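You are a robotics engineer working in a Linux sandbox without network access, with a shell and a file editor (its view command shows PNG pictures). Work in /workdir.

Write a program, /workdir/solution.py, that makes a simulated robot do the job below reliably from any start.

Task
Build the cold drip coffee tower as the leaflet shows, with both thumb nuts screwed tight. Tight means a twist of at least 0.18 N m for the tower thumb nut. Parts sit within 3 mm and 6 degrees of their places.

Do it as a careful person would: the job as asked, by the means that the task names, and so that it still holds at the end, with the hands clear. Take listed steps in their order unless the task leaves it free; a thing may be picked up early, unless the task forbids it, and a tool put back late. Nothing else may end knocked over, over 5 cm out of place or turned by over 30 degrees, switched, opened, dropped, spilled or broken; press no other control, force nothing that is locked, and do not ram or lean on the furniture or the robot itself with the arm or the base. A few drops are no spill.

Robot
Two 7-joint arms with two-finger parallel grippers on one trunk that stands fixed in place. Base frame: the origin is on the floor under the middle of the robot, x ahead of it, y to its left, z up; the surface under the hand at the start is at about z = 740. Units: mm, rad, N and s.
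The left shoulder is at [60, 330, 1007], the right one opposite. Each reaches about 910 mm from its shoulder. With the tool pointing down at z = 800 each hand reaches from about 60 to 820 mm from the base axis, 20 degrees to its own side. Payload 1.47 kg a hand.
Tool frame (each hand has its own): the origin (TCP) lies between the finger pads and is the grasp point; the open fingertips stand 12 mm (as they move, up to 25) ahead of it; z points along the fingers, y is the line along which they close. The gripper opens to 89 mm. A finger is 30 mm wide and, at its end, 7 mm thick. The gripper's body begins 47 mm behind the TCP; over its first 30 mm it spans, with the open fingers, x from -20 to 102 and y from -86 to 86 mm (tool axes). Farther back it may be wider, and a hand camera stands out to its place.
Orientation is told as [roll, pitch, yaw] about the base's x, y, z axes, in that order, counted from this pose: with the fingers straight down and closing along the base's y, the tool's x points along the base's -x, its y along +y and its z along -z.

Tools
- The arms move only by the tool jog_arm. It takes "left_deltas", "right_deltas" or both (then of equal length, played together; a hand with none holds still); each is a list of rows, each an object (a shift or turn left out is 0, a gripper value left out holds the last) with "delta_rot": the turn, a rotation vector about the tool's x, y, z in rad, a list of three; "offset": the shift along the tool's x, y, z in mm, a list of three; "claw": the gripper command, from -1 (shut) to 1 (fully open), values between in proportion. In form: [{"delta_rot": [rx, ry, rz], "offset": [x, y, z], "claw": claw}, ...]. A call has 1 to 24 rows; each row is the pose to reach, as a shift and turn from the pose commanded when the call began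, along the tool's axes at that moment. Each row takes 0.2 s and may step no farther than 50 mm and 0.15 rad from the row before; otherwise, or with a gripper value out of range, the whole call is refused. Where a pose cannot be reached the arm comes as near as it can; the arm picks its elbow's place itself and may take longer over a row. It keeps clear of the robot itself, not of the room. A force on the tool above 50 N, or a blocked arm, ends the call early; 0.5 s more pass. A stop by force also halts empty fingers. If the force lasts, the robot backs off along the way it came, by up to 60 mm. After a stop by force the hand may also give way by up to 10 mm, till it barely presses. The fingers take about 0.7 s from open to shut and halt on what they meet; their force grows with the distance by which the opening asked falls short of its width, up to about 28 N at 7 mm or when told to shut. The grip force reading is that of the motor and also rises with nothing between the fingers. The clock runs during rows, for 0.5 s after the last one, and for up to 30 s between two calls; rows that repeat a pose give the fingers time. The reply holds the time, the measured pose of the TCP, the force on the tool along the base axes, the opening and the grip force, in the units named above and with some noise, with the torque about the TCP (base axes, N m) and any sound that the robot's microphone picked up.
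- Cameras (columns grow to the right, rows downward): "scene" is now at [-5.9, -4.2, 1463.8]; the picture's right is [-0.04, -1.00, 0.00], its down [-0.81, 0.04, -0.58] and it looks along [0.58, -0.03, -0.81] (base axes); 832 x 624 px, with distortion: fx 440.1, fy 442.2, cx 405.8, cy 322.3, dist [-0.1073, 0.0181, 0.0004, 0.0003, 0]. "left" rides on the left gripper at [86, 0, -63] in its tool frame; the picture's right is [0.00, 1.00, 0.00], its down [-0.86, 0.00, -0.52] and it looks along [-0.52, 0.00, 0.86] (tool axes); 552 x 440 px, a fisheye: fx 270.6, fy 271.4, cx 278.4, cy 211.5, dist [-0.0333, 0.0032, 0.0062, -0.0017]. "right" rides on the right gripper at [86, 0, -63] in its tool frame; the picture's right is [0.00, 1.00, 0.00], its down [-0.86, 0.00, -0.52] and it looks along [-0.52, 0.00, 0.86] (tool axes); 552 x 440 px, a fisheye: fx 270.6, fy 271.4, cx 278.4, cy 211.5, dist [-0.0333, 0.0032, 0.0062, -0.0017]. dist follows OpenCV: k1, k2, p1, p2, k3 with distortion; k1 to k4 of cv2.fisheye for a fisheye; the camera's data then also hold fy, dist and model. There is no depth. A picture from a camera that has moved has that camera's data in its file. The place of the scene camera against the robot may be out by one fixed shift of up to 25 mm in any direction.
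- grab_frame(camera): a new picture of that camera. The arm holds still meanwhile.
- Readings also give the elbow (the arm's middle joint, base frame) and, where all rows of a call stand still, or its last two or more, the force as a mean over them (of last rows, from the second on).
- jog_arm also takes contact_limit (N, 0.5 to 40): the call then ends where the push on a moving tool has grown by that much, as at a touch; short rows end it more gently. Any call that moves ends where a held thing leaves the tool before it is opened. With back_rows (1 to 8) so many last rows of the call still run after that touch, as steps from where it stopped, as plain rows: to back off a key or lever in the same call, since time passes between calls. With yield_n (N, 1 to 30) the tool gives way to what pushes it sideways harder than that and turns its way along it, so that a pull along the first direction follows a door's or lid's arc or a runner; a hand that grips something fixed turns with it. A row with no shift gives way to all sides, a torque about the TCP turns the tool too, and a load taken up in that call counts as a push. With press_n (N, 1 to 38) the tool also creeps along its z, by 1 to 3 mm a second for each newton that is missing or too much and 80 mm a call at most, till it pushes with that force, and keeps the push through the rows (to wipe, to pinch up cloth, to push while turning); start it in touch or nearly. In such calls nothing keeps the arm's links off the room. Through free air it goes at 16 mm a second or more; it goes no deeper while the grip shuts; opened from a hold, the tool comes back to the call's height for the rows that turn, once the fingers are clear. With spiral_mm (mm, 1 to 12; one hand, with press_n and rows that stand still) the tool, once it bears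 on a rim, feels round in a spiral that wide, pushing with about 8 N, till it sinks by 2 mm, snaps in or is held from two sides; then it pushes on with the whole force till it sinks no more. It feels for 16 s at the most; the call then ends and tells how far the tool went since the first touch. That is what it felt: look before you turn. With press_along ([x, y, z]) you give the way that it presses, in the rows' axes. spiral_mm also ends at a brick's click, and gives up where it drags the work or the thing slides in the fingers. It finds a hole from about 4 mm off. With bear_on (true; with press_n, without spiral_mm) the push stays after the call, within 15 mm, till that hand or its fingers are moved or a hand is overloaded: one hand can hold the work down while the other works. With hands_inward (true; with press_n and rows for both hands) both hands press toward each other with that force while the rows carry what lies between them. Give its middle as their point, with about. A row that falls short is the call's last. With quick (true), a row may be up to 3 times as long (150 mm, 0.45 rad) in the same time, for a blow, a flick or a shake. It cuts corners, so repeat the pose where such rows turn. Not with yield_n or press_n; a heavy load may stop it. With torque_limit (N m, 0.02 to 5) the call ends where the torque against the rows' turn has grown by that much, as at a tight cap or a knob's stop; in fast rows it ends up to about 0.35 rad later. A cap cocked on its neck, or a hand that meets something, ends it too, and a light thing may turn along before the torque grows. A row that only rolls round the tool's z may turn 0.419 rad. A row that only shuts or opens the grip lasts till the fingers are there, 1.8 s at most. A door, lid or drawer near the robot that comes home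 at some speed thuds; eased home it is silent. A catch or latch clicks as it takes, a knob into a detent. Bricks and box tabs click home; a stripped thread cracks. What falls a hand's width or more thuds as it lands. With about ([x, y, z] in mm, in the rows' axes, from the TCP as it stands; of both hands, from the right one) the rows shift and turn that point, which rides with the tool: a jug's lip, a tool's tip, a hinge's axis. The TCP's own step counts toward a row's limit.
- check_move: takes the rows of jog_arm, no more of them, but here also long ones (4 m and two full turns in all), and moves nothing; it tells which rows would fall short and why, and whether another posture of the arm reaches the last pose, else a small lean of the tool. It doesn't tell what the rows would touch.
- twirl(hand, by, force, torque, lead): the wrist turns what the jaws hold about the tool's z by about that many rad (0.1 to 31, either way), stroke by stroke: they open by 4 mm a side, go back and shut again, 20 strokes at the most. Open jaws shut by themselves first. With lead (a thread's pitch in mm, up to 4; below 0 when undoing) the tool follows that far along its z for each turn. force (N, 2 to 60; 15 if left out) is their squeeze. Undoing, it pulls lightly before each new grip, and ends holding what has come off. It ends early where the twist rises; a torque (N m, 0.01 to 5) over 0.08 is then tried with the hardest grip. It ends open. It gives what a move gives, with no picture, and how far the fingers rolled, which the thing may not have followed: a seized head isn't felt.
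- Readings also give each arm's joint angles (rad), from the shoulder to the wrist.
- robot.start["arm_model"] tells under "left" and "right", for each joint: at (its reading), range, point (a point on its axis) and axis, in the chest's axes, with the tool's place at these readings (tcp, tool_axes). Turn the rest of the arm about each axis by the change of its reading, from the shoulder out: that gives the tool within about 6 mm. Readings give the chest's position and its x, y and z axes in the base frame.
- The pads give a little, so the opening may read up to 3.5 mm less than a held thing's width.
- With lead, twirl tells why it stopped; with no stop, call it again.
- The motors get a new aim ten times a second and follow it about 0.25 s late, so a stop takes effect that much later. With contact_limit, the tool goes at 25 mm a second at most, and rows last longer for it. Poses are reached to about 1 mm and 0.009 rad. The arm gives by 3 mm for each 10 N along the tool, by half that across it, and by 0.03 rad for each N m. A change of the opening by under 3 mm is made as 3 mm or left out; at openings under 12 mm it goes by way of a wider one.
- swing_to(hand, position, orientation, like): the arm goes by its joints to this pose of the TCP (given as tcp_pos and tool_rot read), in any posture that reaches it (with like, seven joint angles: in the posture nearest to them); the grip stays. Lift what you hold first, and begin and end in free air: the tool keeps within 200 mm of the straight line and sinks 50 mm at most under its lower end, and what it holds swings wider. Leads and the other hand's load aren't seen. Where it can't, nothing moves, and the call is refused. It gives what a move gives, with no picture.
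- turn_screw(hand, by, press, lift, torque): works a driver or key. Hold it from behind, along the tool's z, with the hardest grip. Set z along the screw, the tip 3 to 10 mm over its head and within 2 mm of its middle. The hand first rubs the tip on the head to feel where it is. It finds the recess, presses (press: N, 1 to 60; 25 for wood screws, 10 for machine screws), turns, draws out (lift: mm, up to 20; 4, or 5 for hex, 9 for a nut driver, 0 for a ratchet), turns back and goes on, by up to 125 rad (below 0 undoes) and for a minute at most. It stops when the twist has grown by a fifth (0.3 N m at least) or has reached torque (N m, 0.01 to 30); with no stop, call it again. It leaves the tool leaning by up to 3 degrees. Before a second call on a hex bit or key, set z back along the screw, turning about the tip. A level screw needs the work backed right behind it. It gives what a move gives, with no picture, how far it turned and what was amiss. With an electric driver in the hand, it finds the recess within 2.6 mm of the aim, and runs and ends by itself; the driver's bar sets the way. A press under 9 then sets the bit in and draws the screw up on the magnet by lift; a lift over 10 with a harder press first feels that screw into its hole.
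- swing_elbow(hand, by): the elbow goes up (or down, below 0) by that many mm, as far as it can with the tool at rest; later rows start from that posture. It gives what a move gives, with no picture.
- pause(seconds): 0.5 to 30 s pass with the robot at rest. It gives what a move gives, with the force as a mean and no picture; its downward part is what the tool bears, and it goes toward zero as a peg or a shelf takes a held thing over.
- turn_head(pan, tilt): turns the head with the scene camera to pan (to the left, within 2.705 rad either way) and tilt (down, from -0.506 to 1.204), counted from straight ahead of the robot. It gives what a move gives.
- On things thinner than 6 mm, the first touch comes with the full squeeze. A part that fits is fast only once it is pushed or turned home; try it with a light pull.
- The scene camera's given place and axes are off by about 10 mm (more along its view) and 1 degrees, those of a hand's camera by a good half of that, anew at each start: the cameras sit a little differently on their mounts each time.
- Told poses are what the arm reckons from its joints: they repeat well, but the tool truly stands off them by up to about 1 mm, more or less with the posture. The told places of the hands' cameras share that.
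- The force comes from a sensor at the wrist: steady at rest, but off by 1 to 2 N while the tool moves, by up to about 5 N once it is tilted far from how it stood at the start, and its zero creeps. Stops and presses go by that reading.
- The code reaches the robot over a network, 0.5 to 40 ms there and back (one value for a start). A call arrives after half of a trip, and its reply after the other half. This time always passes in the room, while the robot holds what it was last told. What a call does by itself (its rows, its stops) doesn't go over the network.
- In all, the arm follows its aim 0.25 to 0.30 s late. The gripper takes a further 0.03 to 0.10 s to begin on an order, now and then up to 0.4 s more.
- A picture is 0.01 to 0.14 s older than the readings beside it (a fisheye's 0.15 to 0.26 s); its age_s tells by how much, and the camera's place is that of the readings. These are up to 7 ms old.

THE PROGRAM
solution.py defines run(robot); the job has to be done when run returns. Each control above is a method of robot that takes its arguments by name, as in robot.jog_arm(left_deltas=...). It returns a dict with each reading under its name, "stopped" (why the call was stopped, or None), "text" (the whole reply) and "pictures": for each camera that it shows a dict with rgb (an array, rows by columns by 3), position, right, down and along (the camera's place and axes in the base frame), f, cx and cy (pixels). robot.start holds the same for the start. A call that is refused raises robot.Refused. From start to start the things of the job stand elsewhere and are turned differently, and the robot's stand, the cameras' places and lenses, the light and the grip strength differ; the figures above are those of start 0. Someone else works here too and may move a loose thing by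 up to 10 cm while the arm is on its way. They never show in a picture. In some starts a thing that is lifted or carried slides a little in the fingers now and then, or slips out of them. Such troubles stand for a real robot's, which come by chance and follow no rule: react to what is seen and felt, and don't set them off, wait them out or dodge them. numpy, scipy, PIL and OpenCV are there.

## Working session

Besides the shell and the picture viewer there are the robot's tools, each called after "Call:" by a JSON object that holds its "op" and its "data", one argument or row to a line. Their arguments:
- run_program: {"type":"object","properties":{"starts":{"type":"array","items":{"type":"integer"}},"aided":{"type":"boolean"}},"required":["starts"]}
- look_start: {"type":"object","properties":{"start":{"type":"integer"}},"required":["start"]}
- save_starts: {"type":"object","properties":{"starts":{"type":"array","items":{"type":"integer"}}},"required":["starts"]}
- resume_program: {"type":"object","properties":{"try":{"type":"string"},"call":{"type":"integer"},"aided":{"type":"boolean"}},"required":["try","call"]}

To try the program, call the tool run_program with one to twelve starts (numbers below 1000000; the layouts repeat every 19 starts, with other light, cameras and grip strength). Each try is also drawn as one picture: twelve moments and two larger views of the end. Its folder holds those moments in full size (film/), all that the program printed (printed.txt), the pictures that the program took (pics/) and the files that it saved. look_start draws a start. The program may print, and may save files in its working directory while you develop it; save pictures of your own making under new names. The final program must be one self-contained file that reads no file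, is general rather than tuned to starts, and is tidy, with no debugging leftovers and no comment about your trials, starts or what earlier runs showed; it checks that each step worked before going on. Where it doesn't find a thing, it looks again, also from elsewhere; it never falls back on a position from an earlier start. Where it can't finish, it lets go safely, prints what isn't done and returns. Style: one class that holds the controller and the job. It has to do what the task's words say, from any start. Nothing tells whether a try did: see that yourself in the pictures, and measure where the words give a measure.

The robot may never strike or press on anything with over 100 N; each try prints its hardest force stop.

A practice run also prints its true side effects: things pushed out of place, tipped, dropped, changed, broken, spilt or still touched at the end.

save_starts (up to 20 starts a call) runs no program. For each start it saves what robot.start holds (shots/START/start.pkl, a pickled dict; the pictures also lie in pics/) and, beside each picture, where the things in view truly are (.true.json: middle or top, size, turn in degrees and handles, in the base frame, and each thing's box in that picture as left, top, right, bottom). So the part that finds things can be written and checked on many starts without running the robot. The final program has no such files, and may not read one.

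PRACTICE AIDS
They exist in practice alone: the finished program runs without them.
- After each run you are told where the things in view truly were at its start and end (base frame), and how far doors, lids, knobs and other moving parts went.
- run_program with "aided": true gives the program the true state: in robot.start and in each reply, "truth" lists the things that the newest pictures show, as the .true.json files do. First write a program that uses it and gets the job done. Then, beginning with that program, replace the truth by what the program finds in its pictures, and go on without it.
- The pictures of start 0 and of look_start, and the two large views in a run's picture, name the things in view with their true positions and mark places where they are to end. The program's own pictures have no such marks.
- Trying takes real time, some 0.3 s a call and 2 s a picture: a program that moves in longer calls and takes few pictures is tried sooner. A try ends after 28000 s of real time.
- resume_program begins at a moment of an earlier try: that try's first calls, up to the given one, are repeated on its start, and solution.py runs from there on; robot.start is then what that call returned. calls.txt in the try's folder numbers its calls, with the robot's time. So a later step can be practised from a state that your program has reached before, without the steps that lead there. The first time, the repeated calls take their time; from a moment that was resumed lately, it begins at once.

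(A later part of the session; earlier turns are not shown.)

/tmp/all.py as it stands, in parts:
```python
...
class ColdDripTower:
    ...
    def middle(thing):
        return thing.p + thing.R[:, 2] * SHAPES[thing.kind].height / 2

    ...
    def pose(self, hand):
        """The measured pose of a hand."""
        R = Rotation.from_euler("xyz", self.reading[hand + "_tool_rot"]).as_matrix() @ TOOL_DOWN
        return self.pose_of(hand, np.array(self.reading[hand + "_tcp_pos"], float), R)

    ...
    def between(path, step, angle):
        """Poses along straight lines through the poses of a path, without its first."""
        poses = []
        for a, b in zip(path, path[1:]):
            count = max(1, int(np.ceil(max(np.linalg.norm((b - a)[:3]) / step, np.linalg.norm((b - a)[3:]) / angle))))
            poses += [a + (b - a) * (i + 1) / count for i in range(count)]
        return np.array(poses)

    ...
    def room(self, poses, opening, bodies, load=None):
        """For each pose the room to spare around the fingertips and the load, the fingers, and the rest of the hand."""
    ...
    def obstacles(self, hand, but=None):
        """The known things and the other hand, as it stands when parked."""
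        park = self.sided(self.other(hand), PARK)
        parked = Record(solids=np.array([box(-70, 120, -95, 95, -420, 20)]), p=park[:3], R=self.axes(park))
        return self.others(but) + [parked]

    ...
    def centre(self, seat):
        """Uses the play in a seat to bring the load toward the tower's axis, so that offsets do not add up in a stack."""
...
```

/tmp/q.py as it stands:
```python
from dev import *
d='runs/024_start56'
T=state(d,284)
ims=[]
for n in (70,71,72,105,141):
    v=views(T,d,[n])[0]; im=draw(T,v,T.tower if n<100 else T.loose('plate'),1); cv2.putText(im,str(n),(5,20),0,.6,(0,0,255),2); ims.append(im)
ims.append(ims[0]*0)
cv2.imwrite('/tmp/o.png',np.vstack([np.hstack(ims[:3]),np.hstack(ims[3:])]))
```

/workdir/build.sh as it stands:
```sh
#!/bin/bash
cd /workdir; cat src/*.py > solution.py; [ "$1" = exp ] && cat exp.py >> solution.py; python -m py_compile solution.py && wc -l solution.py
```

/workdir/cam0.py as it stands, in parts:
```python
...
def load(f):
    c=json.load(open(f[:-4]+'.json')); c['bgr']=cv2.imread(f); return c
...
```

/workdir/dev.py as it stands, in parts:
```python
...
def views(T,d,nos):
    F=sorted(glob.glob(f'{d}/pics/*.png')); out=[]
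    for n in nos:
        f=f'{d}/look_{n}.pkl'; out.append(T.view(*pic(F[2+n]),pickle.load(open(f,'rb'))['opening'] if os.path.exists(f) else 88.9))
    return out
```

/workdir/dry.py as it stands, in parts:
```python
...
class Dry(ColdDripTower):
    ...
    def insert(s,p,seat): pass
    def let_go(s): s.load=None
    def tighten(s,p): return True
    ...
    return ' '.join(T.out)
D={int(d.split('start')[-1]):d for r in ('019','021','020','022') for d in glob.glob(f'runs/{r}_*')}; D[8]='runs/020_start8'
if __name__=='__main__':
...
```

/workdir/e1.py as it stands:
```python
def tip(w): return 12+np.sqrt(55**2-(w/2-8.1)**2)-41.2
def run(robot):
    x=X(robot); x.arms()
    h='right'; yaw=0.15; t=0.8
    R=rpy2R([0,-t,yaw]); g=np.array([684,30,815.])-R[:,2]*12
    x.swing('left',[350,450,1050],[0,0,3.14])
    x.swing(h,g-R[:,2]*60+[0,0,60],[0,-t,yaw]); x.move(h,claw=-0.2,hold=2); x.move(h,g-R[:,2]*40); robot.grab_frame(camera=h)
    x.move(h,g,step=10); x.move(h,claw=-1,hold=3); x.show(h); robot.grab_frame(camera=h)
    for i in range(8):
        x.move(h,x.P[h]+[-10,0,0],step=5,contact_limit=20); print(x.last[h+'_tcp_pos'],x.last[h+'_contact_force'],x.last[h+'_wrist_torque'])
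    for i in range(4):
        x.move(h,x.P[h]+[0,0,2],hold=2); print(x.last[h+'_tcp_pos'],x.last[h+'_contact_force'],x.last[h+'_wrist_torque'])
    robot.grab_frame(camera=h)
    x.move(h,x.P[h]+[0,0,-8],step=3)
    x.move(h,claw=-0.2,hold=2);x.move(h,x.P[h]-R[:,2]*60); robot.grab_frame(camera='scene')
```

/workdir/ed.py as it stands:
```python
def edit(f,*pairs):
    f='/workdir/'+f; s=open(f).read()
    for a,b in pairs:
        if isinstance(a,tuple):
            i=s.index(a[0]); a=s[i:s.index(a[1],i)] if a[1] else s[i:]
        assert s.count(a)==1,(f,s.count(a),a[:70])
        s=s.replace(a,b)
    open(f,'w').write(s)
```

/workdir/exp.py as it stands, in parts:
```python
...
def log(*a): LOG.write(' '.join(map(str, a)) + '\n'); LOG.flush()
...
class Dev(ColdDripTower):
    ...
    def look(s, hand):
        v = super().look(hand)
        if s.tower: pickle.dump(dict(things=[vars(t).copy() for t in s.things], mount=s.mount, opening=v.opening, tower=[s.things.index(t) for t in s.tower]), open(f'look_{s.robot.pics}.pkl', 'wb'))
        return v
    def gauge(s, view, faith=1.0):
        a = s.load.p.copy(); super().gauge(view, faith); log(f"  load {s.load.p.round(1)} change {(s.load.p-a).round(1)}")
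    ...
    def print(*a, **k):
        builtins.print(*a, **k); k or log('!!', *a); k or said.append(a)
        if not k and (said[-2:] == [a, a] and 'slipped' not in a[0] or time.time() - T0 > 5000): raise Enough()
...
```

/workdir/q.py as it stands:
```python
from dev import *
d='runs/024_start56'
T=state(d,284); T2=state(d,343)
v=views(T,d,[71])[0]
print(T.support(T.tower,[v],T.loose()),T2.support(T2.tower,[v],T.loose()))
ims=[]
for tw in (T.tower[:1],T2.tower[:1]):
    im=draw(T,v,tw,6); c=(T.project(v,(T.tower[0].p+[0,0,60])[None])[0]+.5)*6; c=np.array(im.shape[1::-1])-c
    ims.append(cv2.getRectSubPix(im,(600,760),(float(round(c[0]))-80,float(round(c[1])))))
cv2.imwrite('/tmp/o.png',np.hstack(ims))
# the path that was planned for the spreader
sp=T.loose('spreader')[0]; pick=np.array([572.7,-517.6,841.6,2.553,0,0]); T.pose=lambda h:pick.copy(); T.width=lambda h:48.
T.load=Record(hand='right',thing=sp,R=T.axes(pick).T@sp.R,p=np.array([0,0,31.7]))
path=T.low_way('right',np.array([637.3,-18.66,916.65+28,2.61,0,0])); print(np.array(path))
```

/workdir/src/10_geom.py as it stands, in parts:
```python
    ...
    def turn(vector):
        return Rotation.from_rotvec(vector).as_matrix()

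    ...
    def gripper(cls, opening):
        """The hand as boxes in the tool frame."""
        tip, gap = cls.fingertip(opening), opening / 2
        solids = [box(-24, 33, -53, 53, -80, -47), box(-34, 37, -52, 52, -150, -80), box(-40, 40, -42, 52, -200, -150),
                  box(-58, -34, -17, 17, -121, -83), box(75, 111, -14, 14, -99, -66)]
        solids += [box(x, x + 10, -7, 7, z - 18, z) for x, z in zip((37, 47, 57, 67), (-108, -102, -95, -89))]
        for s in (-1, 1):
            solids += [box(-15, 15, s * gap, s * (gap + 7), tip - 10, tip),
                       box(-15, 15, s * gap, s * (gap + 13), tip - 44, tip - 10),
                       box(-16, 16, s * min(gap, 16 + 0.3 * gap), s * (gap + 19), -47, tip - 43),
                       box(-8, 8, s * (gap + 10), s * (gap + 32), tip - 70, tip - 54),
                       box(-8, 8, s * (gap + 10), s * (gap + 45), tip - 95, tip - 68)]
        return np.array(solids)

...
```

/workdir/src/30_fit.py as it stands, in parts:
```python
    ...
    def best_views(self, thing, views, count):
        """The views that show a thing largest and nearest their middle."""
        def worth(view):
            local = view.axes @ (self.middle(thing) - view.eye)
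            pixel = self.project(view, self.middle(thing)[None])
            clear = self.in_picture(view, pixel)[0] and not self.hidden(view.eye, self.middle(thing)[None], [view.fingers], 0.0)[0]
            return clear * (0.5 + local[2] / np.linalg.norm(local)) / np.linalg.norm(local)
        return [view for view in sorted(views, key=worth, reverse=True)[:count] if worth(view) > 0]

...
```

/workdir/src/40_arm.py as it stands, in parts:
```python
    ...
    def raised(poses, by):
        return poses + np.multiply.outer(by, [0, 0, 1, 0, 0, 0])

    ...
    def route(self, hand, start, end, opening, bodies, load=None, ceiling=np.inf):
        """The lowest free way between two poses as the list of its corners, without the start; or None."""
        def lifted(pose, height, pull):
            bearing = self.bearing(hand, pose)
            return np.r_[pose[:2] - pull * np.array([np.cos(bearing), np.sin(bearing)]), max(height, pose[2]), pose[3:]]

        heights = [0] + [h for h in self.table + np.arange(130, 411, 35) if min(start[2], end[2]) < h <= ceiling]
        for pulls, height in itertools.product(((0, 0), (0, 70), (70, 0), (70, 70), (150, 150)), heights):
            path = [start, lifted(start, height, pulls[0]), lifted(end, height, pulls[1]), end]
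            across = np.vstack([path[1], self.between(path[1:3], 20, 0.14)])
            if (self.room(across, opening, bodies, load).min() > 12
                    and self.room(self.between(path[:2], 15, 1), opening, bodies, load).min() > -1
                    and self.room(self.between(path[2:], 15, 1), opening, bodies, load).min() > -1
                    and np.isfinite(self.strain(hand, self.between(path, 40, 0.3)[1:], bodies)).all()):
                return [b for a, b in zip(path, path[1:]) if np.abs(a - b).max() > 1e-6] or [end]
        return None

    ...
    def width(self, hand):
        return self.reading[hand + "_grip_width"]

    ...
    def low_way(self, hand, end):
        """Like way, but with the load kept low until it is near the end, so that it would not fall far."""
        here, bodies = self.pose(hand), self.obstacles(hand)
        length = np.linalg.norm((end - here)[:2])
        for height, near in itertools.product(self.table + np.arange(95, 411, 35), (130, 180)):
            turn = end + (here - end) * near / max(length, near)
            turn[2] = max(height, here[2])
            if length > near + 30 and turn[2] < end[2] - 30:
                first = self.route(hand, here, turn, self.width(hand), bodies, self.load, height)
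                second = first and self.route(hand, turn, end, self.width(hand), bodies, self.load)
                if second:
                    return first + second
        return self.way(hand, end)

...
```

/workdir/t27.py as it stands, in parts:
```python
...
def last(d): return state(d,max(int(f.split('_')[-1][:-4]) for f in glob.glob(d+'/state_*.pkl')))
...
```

View /tmp/o.png

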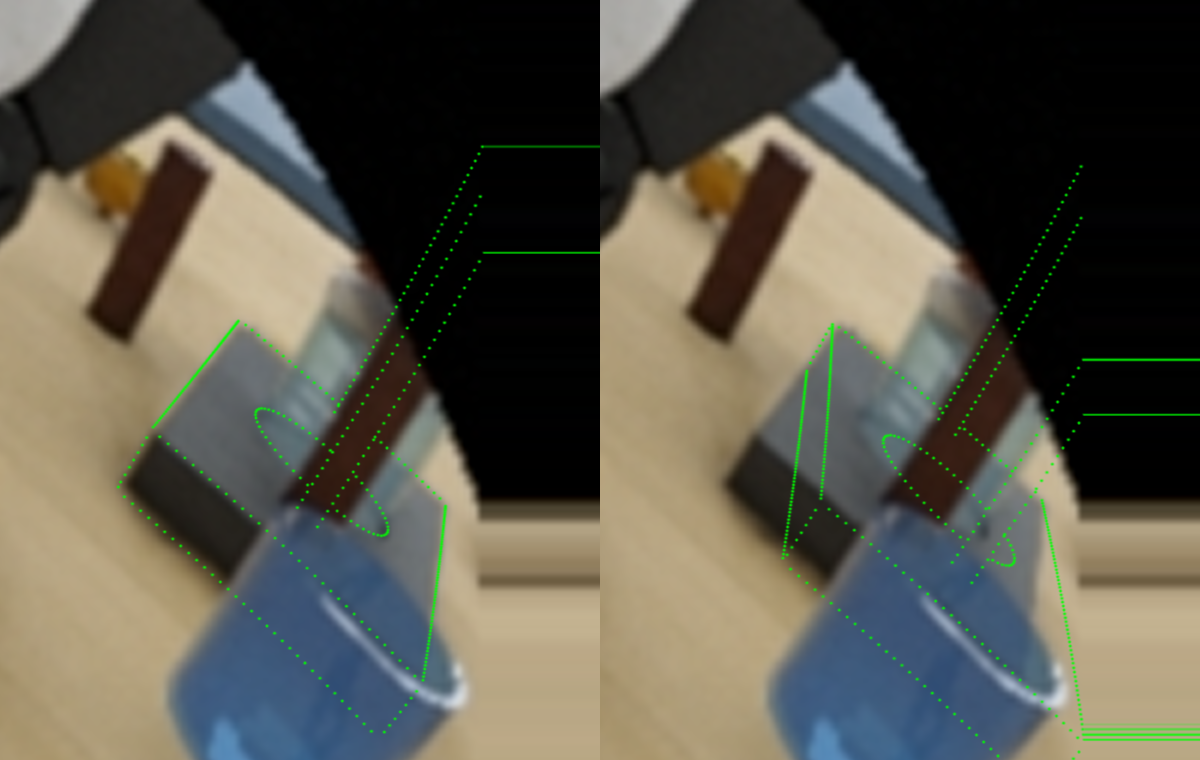

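```bash
cd /workdir && cat >> q.py <<'EOF'
P=T.between(path[1:3],1,1); r=T.room(P,48,T.obstacles('right'),T.load).min(1); print('finest room on the leg',r.min(),'sampled',T.room(T.between(path[1:3],15,1),48,T.obstacles('right'),T.load).min())
EOF
OMP_NUM_THREADS=1 python q.py | tail -1
for s in 26 53 21 27 44; do echo "--- $s"; grep -a -v "^   #" runs/024_start$s/log.txt | grep -a -B4 -A6 "missed\|no longer" | cut -c1-700 | grep -a "^pick\|^!!\|^found\|^truth" | sed -e 's/grasp.*//' | cut -c1-620; done; cat e1.py | head -5 >/dev/null
```

```text
finest room on the leg -5.0670119128338404 sampled -0.5350548754050686
--- 26
pick right nut[321.2 190.5 740. ]t0.0 tilt 0 
!! Setback: the fingers missed the nut
truth beaker[458.0, 25.0, 783.0]t0 funnel[457.0, 26.0, 812.0]t0 cup[458.0, 25.0, 860.0]t0 basket[458.0, 26.0, 872.0]t0 lid[458.0, 26.0, 893.0]t0 lid[418.0, -361.0, 775.0]t0 post[467.0, 91.0, 884.0]t0 post[467.0, 92.0, 799.0]t0 post[448.0, -39.0, 884.0]t0 post[448.0, -39.0, 799.0]t0 plate[458.0, 25.0, 842.0]t0 plate[458.0, 27.0, 927.0]t0
found base[457.2  26.3 740. ]t0.0s0.63 block[ 425.3 -293.5  740. ]t0.0s0.54 rack[540.5 279.6 740. ]t0.0s0.52 nut[640.8 301.3 740. ]t0.0s0.70 nozzle[327.4  -8.7 740. ]t0.0s0.61 lid[ 419.1 -361.   762. ]t0.0s0.45 flask[ 292.4 -273.3  740. ]t0.0s0.39 beaker[458.6  24.6 756. ]t0.0s0.00 funnel[458.5  25.5 805. ]t0.0s0.00 post[449.7 -39.5 762. ]t0.0s0.00 post[467.5  91.3 762. ]t0.0s0.00 plate[458.4  25.1 837. ]t0.0s0.00 cup[458.7  25.3 839. ]t0.0s0.00 basket[459.  26. 854.]t0.0s0.00 spreader[458.2  26.  885. ]t0.0s0.00 post[449.8 -39.5 847. ]t0.0s0.00 post[466.8  91.9 847. ]t0.0s0.00 plate[457.2  26.3 922. ]t0.0s0.00 n
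--- 53
pick right plate[ 668.2 -115.   740. ]t0.0 tilt 0 
!! Setback: the fingers missed the plate
truth beaker[577.0, 59.0, 783.0]t0 funnel[577.0, 59.0, 812.0]t0 lid[520.0, -255.0, 775.0]t0 post[511.0, 58.0, 799.0]t0 post[643.0, 60.0, 799.0]t0 post[611.0, 271.0, 760.0]t90
found base[578.3  60.6 740. ]t0.0s0.74 plate[600.4 236.1 740. ]t0.0s0.73 rack[690.5 281.7 740. ]t0.0s0.60 block[ 529.6 -186.2  740. ]t0.0s0.57 nut[572.7 363.3 740. ]t0.0s0.78 nut[476.7 151.3 740. ]t0.0s0.76 spreader[ 474.6 -394.8  740. ]t0.0s0.73 post[795.  153.9 740. ]t0.0s0.70 basket[414.3  31.3 740. ]t0.0s0.68 nozzle[461.8 -59.  740. ]t0.0s0.66 lid[ 521.7 -253.4  762. ]t0.0s0.56 cup[461.6 320.4 740. ]t0.0s0.55 flask[ 610.6 -413.2  740. ]t0.0s0.49 post[603.7 236.9 759.8]t90.0s0.45 beaker[579.   60.3 756. ]t0.0s0.00 funnel[578.   60.6 805. ]t0.0s0.00 post[512.2  59.4 762. ]t0.0s0.00 post[644.3  61.8 762. ]t0.0s0
--- 21
pick right plate[554.4  92.6 740. ]t0.0 tilt 0 
!! Setback: the rack is no longer where it was
truth beaker[592.0, -201.0, 783.0]t0 funnel[591.0, -201.0, 812.0]t0 lid[531.0, -465.0, 775.0]t0 post[529.0, -218.0, 799.0]t0 post[656.0, -184.0, 799.0]t0
found base[ 593.3 -201.   740. ]t0.0s0.74 plate[ 653.8 -443.7  740. ]t0.0s0.71 plate[554.   92.6 740. ]t0.0s0.63 block[ 509.6 -401.4  740. ]t0.0s0.55 rack[638.1 129.9 740. ]t0.0s0.55 nut[404.9 320.6 740. ]t0.0s0.71 spreader[ 372.8 -389.5  740. ]t0.0s0.69 post[709.  160.2 740. ]t0.0s0.63 nut[451.2 -33.2 740. ]t0.0s0.61 post[715.6  33.2 740. ]t0.0s0.56 nozzle[ 546.7 -578.9  740. ]t0.0s0.55 lid[ 531.5 -465.2  762. ]t0.0s0.54 flask[ 692.9 -445.1  740. ]t0.0s0.51 basket[ 383.  -633.6  740. ]t0.0s0.48 cup[ 434.4 -154.6  740. ]t0.0s0.42 beaker[ 591.9 -200.9  756. ]t0.0s0.00 funnel[ 592.9 -201.1  805. ]t0.0s0.00 post[ 52
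--- 27
pick right nozzle[ 600.2 -358.9  740. ]t0.0 tilt -12 
!! Setback: the flask is no longer where it was
truth beaker[641.0, 101.0, 783.0]t0 funnel[641.0, 102.0, 812.0]t0 cup[642.0, 102.0, 860.0]t0 basket[642.0, 102.0, 872.0]t0 lid[641.0, 102.0, 893.0]t0 flask[536.0, -203.0, 770.0]t34 lid[456.0, -273.0, 775.0]t0 post[644.0, 168.0, 799.0]t0 post[644.0, 167.0, 884.0]t0 post[640.0, 36.0, 884.0]t0 post[639.0, 36.0, 799.0]t0 plate[642.0, 101.0, 842.0]t0 plate[642.0, 100.0, 927.0]t0 nut[639.0, 35.0, 939.0]t0
found base[640.6  99.3 740. ]t0.0s0.61 rack[639.4 327.5 740. ]t0.0s0.60 block[ 476.5 -208.3  740. ]t0.0s0.57 nozzle[ 600.1 -358.6  740. ]t0.0s0.70 lid[ 456.  -272.8  762. ]t0.0s0.57 beaker[640.8  96.9 756. ]t0.0s0.00 funnel[640.1  97.5 805. ]t0.0s0.00 post[637.8  31.7 762. ]t0.0s0.00 post[643.2 164.4 762. ]t0.0s0.00 plate[641.4  97.7 837. ]t0.0s0.00 cup[641.   97.9 839. ]t0.0s0.00 basket[641.1  98.8 854. ]t0.0s0.00 spreader[641.   98.5 885. ]t0.0s0.00 post[638.5  33.1 847. ]t0.0s0.00 post[644.  164.6 847. ]t0.0s0.00 plate[640.6  98.6 922. ]t0.0s0.00 nut[638.4  33.1 932. ]t0.0s0.00 nut[642.8 165.2 932. ]t0.0s0.00 
--- 44
pick right beaker[771.4 -66.6 740. ]t0.0 tilt 24 
!! Setback: the beaker is no longer where it was
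truth flask[717.0, -427.0, 781.0]t0 lid[611.0, -528.0, 775.0]t0
found plate[635.   42.8 740. ]t0.0s0.78 block[ 612.5 -460.3  740. ]t0.0s0.67 base[ 578.6 -116.6  740. ]t0.0s0.66 rack[740.3 130.1 740. ]t0.0s0.59 plate[ 704.5 -460.1  740. ]t0.0s0.54 post[502.4 199.9 740. ]t0.0s0.79 post[691.1 255.7 740. ]t0.0s0.76 nut[571.5 337.1 740. ]t0.0s0.75 nut[559.8 203.2 740. ]t0.0s0.75 funnel[542.4 100.  740. ]t0.0s0.73 spreader[ 523.5 -334.6  740. ]t0.0s0.69 basket[ 656.7 -313.4  740. ]t0.0s0.68 post[488.4  70.9 740. ]t0.0s0.65 post[498.1  -3.1 740. ]t0.0s0.65 nozzle[ 469.5 -551.8  740. ]t0.0s0.61 lid[ 610.4 -527.3  762. ]t0.0s0.56 flask[ 714.9 -427.4  750. ]t0.0s0.49 cup[ 605.4 -224.4 
```

```bash
cd /workdir && export OMP_NUM_THREADS=1; (time python dry.py 0 1 2 3 4 5 6 7 8 9) > /tmp/dry_a0.txt 2>&1 & (time python dry.py 10 11 12 13 14 15 16 17 18) > /tmp/dry_b0.txt 2>&1; wait; cat /tmp/dry_a0.txt /tmp/dry_b0.txt
```

```text
0 FAIL no beaker was found 0s
Traceback (most recent call last):
  File "/workdir/dry.py", line 40, in <module>
    print(n,dry(T),f'{time.process_time()-t:.0f}s',flush=True)
            ~~~^^^
  File "/workdir/dry.py", line 31, in dry
    for k,f,a in [(k,f,a) for k,f,P in STEPS for a in P][len(T.tower)-1:]: T.install(k,f,a)
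                                                                           ~~~~~~~~~^^^^^^^
  File "/tmp/all.py", line 1781, in install
    self.centre(seat)
    ~~~~~~~~~~~^^^^^^
  File "/tmp/all.py", line 1620, in centre
    self.go(hand, [self.raised(here, 2.0), self.raised(there, 2.0), self.raised(there, 0.5)])
    ~~~~~~~^^^^^^^^^^^^^^^^^^^^^^^^^^^^^^^^^^^^^^^^^^^^^^^^^^^^^^^^^^^^^^^^^^^^^^^^^^^^^^^^^^
  File "/tmp/all.py", line 1005, in go
    self.note(self.robot.jog_arm(**{hand + "_deltas": self.rows(origin, chunk)}, **({"contact_limit": touch} if touch else {})))
              ^^^^^^^^^^^^^^^^^^
AttributeError: 'Fake' object has no attribute 'jog_arm'

real	0m9.539s
user	0m5.508s
sys	0m0.547s
Traceback (most recent call last):
  File "/workdir/dry.py", line 40, in <module>
    print(n,dry(T),f'{time.process_time()-t:.0f}s',flush=True)
            ~~~^^^
  File "/workdir/dry.py", line 31, in dry
    for k,f,a in [(k,f,a) for k,f,P in STEPS for a in P][len(T.tower)-1:]: T.install(k,f,a)
                                                                           ~~~~~~~~~^^^^^^^
  File "/tmp/all.py", line 1781, in install
    self.centre(seat)
    ~~~~~~~~~~~^^^^^^
  File "/tmp/all.py", line 1620, in centre
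    self.go(hand, [self.raised(here, 2.0), self.raised(there, 2.0), self.raised(there, 0.5)])
    ~~~~~~~^^^^^^^^^^^^^^^^^^^^^^^^^^^^^^^^^^^^^^^^^^^^^^^^^^^^^^^^^^^^^^^^^^^^^^^^^^^^^^^^^^
  File "/tmp/all.py", line 1005, in go
    self.note(self.robot.jog_arm(**{hand + "_deltas": self.rows(origin, chunk)}, **({"contact_limit": touch} if touch else {})))
              ^^^^^^^^^^^^^^^^^^
AttributeError: 'Fake' object has no attribute 'jog_arm'

real	0m13.092s
user	0m6.915s
sys	0m0.743s
```

```bash
cd /workdir && export OMP_NUM_THREADS=1; for s in 26 53 27 44; do grep -a "^found" runs/024_start$s/log.txt | sed -n '2,$p' | awk '{print substr($0,length($0)-150)}' | tail -2; done
python - <<'EOF'
from ed import edit
edit('dry.py',("    def let_go(s)","    def centre(s,seat): pass\n    def let_go(s)"),
 ("D={int(d.split('start')[-1]):d for r in ('019','021','020','022') for d in glob.glob(f'runs/{r}_*')}; D[8]='runs/020_start8'","D={int(d.split('start')[-1])%19:d for r in ('023','024') for d in sorted(glob.glob(f'runs/{r}_*'))}"))
EOF
(time python dry.py 0 1 2 3 4 5 6 7 8 9) > /tmp/dry_a0.txt 2>&1 & (time python dry.py 10 11 12 13 14 15 16 17 18) > /tmp/dry_b0.txt 2>&1; wait; cat /tmp/dry_a0.txt /tmp/dry_b0.txt
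```

```text
et[458.3  26.3 854. ]t0.0s0.00 spreader[457.5  26.2 885. ]t0.0s0.00 post[448.3 -39.1 847. ]t0.0s0.00 post[667.6 388.1 749.8]t90.0s0.64 missing [] 740.0
00 post[449.8 -39.5 847. ]t0.0s0.00 post[466.8  91.9 847. ]t0.0s0.00 plate[457.2  26.3 922. ]t0.0s0.00 nut[403.3 247.3 740. ]t0.0s0.64 missing [] 740.0
k[ 610.4 -413.3  740. ]t0.0s0.49 beaker[495.9 213.2 740. ]t0.0s0.44 post[603.7 237.1 759.8]t90.0s0.45 post[510.5 394.7 740. ]t0.0s0.65 missing [] 740.0
l[578.   60.6 805. ]t0.0s0.00 post[512.2  59.4 762. ]t0.0s0.00 post[644.3  61.8 762. ]t0.0s0.00 plate[ 695.8 -190.7  750. ]t180.0s0.77 missing [] 740.0
late[640.6  98.6 922. ]t0.0s0.00 nut[638.4  33.1 932. ]t0.0s0.00 nut[642.8 165.2 932. ]t0.0s0.00 flask[ 520.8 -198.1  745.5]t33.4s0.47 missing [] 740.0
.  -527.6  762. ]t0.0s0.56 flask[ 715.4 -427.4  750. ]t0.0s0.49 cup[ 605.5 -224.1  740. ]t0.0s0.47 beaker[840.6 -52.2 767. ]t90.0s0.49 missing [] 740.0
0.7 -527.2  762. ]t0.0s0.56 flask[ 715.2 -427.5  750. ]t0.0s0.49 cup[ 605.5 -223.9  740. ]t0.0s0.47 beaker[501.8 269.4 740. ]t0.0s0.48 missing [] 740.0
Still running in the background as job /tmp/bash_jobs.1000/9eebe334c15f (pid 9267).
```

```bash
cd /workdir && cat /tmp/dry_a0.txt /tmp/dry_b0.txt | grep -v "^$\|user\|sys"; python - <<'EOF'
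from ed import edit
edit('src/40_arm.py',
 ('''        heights = [0] + [h for h''','''        def leg_free(near, far):
            """Straight over an end of the way there may be little room, but there has to be more off to its side."""
            poses = self.between([near, far], 10, 1)
            aside = np.linalg.norm((poses - near)[:, :2], axis=1)
            return (self.room(poses, opening, bodies, load).min(1) > np.minimum(aside / 2 - 1, 12)).all()

        heights = [0] + [h for h'''),
 ('''            if (self.room(across, opening, bodies, load).min() > 12
                    and self.room(self.between(path[:2], 15, 1), opening, bodies, load).min() > -1
                    and self.room(self.between(path[2:], 15, 1), opening, bodies, load).min() > -1
''','''            if (self.room(across, opening, bodies, load).min() > 12 and leg_free(start, path[1]) and leg_free(end, path[2])
'''),
 ('''            if length > near + 30 and turn[2] < end[2] - 30:
''','''            if (length > near + 30 and turn[2] < end[2] - 30 and self.room(
                    self.raised(turn, np.arange(0, end[2] - turn[2], 20)), self.width(hand), bodies, self.load).min() > 15):
'''))
edit('src/10_geom.py',('s * (gap + 45)','s * (gap + 48)'))
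edit('src/30_fit.py',('[:count] if worth(view) > 0]','[:count] if worth(view) > 0] or views[-1:]'))
EOF
export OMP_NUM_THREADS=1; (time python dry.py 0 1 2 3 4 5 6 7 8 9) > /tmp/dry_a1.txt 2>&1 & (time python dry.py 10 11 12 13 14 15 16 17 18) > /tmp/dry_b1.txt 2>&1; wait
```

```text
0 OK 28s
1 funnel(t0 35>35) nut(t0 0>-0) down0 OK 45s
2 nut(t0 0>-0) down0 OK 68s
3 nozzle(t0 -0>-0) down0 drag OK 61s
4 post(t90 -55>35) OK 89s
5 nozzle(t0 -0>-0) down0 down0 drag post(t90 -55>35) flask(t0 -0>-0) down0 OK 115s
6 flask(t0 -0>-0) down0 nut(t0 -0>-0) down0 OK 85s
7 OK 28s
8 nut(t0 12>12) down0 flask(t72 37>-35) OK 70s
9 post(t90 -66>24) OK 59s
real	12m36.953s
10 drag flask(t0 -0>-0) down0 OK 67s
11 post(t90 -10>-10) down90 post(t90 -45>45) nut(t0 12>12) down0 nozzle(t41 41>0) OK 201s
12 OK 51s
13 flask(t34 -22>12) OK 31s
14 nozzle(t89 -34>55) flask(t90 -45>45) OK 57s
15 nozzle(t0 0>-0) down0 cup(t0 -0>-0) down0 drag post(t90 -66>24) OK 97s
16 drag nut(t0 12>12) down0 OK 48s
17 flask(t0 -0>-0) down0 OK 55s
18 nozzle(t0 24>24) down0 flask(t0 -0>-0) down0 rake nut(t0 0>-0) down0 nut(t0 -35>-35) down0 OK 130s
real	14m16.366s
Still running in the background as job /tmp/bash_jobs.1000/370cf30a182c (pid 9373).
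```

```bash
cd /workdir && cat /tmp/dry_a1.txt /tmp/dry_b1.txt | grep -v "^$\|user\|sys"
```

```text
0 OK 28s
1 funnel(t0 35>35) nut(t0 0>-0) down0 OK 44s
2 nut(t0 0>-0) down0 OK 67s
3 nozzle(t0 -0>-0) down0 drag OK 59s
4 post(t90 -55>35) OK 81s
5 nozzle(t0 -0>-0) down0 down0 drag post(t90 -55>35) flask(t0 -0>-0) down0 OK 115s
6 flask(t0 -0>-0) down0 nut(t0 -0>-0) down0 OK 81s
7 OK 27s
8 nut(t0 12>12) down0 flask(t72 37>-35) OK 69s
9 post(t90 -66>24) OK 59s
real	11m41.132s
10 drag flask(t0 -0>-0) down0 OK 68s
11 post(t90 -10>-10) down90 post(t90 -45>45) nut(t0 12>12) down0 nozzle(t41 41>0) OK 197s
12 OK 51s
13 flask(t34 -22>12) OK 31s
14 nozzle(t89 -34>55) flask(t90 -45>45) OK 57s
15 nozzle(t0 0>-0) down0 cup(t0 -0>-0) down0 drag post(t90 -66>24) OK 92s
16 drag nut(t0 12>12) down0 OK 48s
17 flask(t0 -0>-0) down0 OK 53s
18 nozzle(t0 24>24) down0 flask(t0 -0>-0) down0 rake nut(t0 0>-0) down0 nut(t0 -35>-35) down0 OK 120s
real	13m17.306s
```

```bash
cd /workdir && python - <<'EOF'
from ed import edit
edit('src/30_fit.py',('[:count] if worth(view) > 0] or views[-1:]','[:count] if worth(view) > 0 or len(views) == 1]'))
edit('exp.py',
 ("""        v = super().look(hand)
""","""        v = super().look(hand); s.audit(s.robot.last.get('truth', []))
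"""),
 ("""    def gauge(s, view, faith=1.0):""",
"""    def audit(s, truth):
        known = s.__dict__.setdefault('known_truth', {})
        for t in truth:
            c, old = np.array(t['centre'], float), known.setdefault(t['name'], [])
            if s.load is not None and np.linalg.norm(c - s.middle(s.load.thing)) < 12: continue
            d = [np.linalg.norm(c - o) for o in old]
            if d and min(d) < 1.9: continue
            if d and min(d) < 60: log(f"?? MOVED {t['name']} {old[int(np.argmin(d))]} -> {c} t{t['tilt']} call {s.robot.n}"); old.pop(int(np.argmin(d)))
            old.append(c)
    def go(s, hand, path, step=40.0, touch=None):
        if not touch and s.tower:
            here = s.pose(hand); P = s.between([here] + path, 3, 0.03)
            if np.abs(P[:, :2] - here[:2]).max() > 8 and np.abs(np.diff(P[:, 3])).max() < 1:
                r = s.room(P, s.width(hand), s.obstacles(hand), s.load).min(1)
                if r.min() < 2: log(f"?? TIGHT {sys._getframe(1).f_code.co_name} {r.min():.1f} at {P[r.argmin()].round(1)} first {r[0]:.1f} last {r[-1]:.1f} call {s.robot.n}")
        return super().go(hand, path, step, touch)
    def gauge(s, view, faith=1.0):"""))
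EOF
./build.sh exp; sed -n '/def build/,$p' src/60_job.py
```

```text
2006 solution.py
    def build(self):
        """Works through the leaflet. After each setback it frees its hands and looks over the table again."""
        steps = [(kind, foot, along) for kind, foot, places in STEPS for along in places]
        setbacks, sure = np.zeros(len(steps) + 1, int), bool(self.tower)
        while len(self.tower) <= len(steps) and setbacks.max() < 6:
            step = max(len(self.tower) - 1, 0)
            try:
                if sure:
                    self.install(*steps[step])
                elif not self.unfolded:
                    self.unfold()
                else:
                    self.clear_hands()
                    self.survey(self.tower and self.seat(*steps[step]), max(setbacks[step] - 1, 0))
                    sure = True
            except (Trouble, self.robot.Refused) as trouble:
                print(f"Setback: {trouble}")
                setbacks[step] += 1
                sure = False
        try:
            self.clear_hands()
        except (Trouble, self.robot.Refused) as trouble:
            print(f"The hands could not be parked: {trouble}")
        left = [f"{kind} not built in" for kind, _, _ in steps[max(len(self.tower) - 1, 0):]]
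        left += ["nut not tight"] * (sum(thing.kind == "nut" for thing in self.tower) - self.tight)
        print("Not done: " + ", ".join(left) if left else "The tower is built and both nuts are tight.")
```

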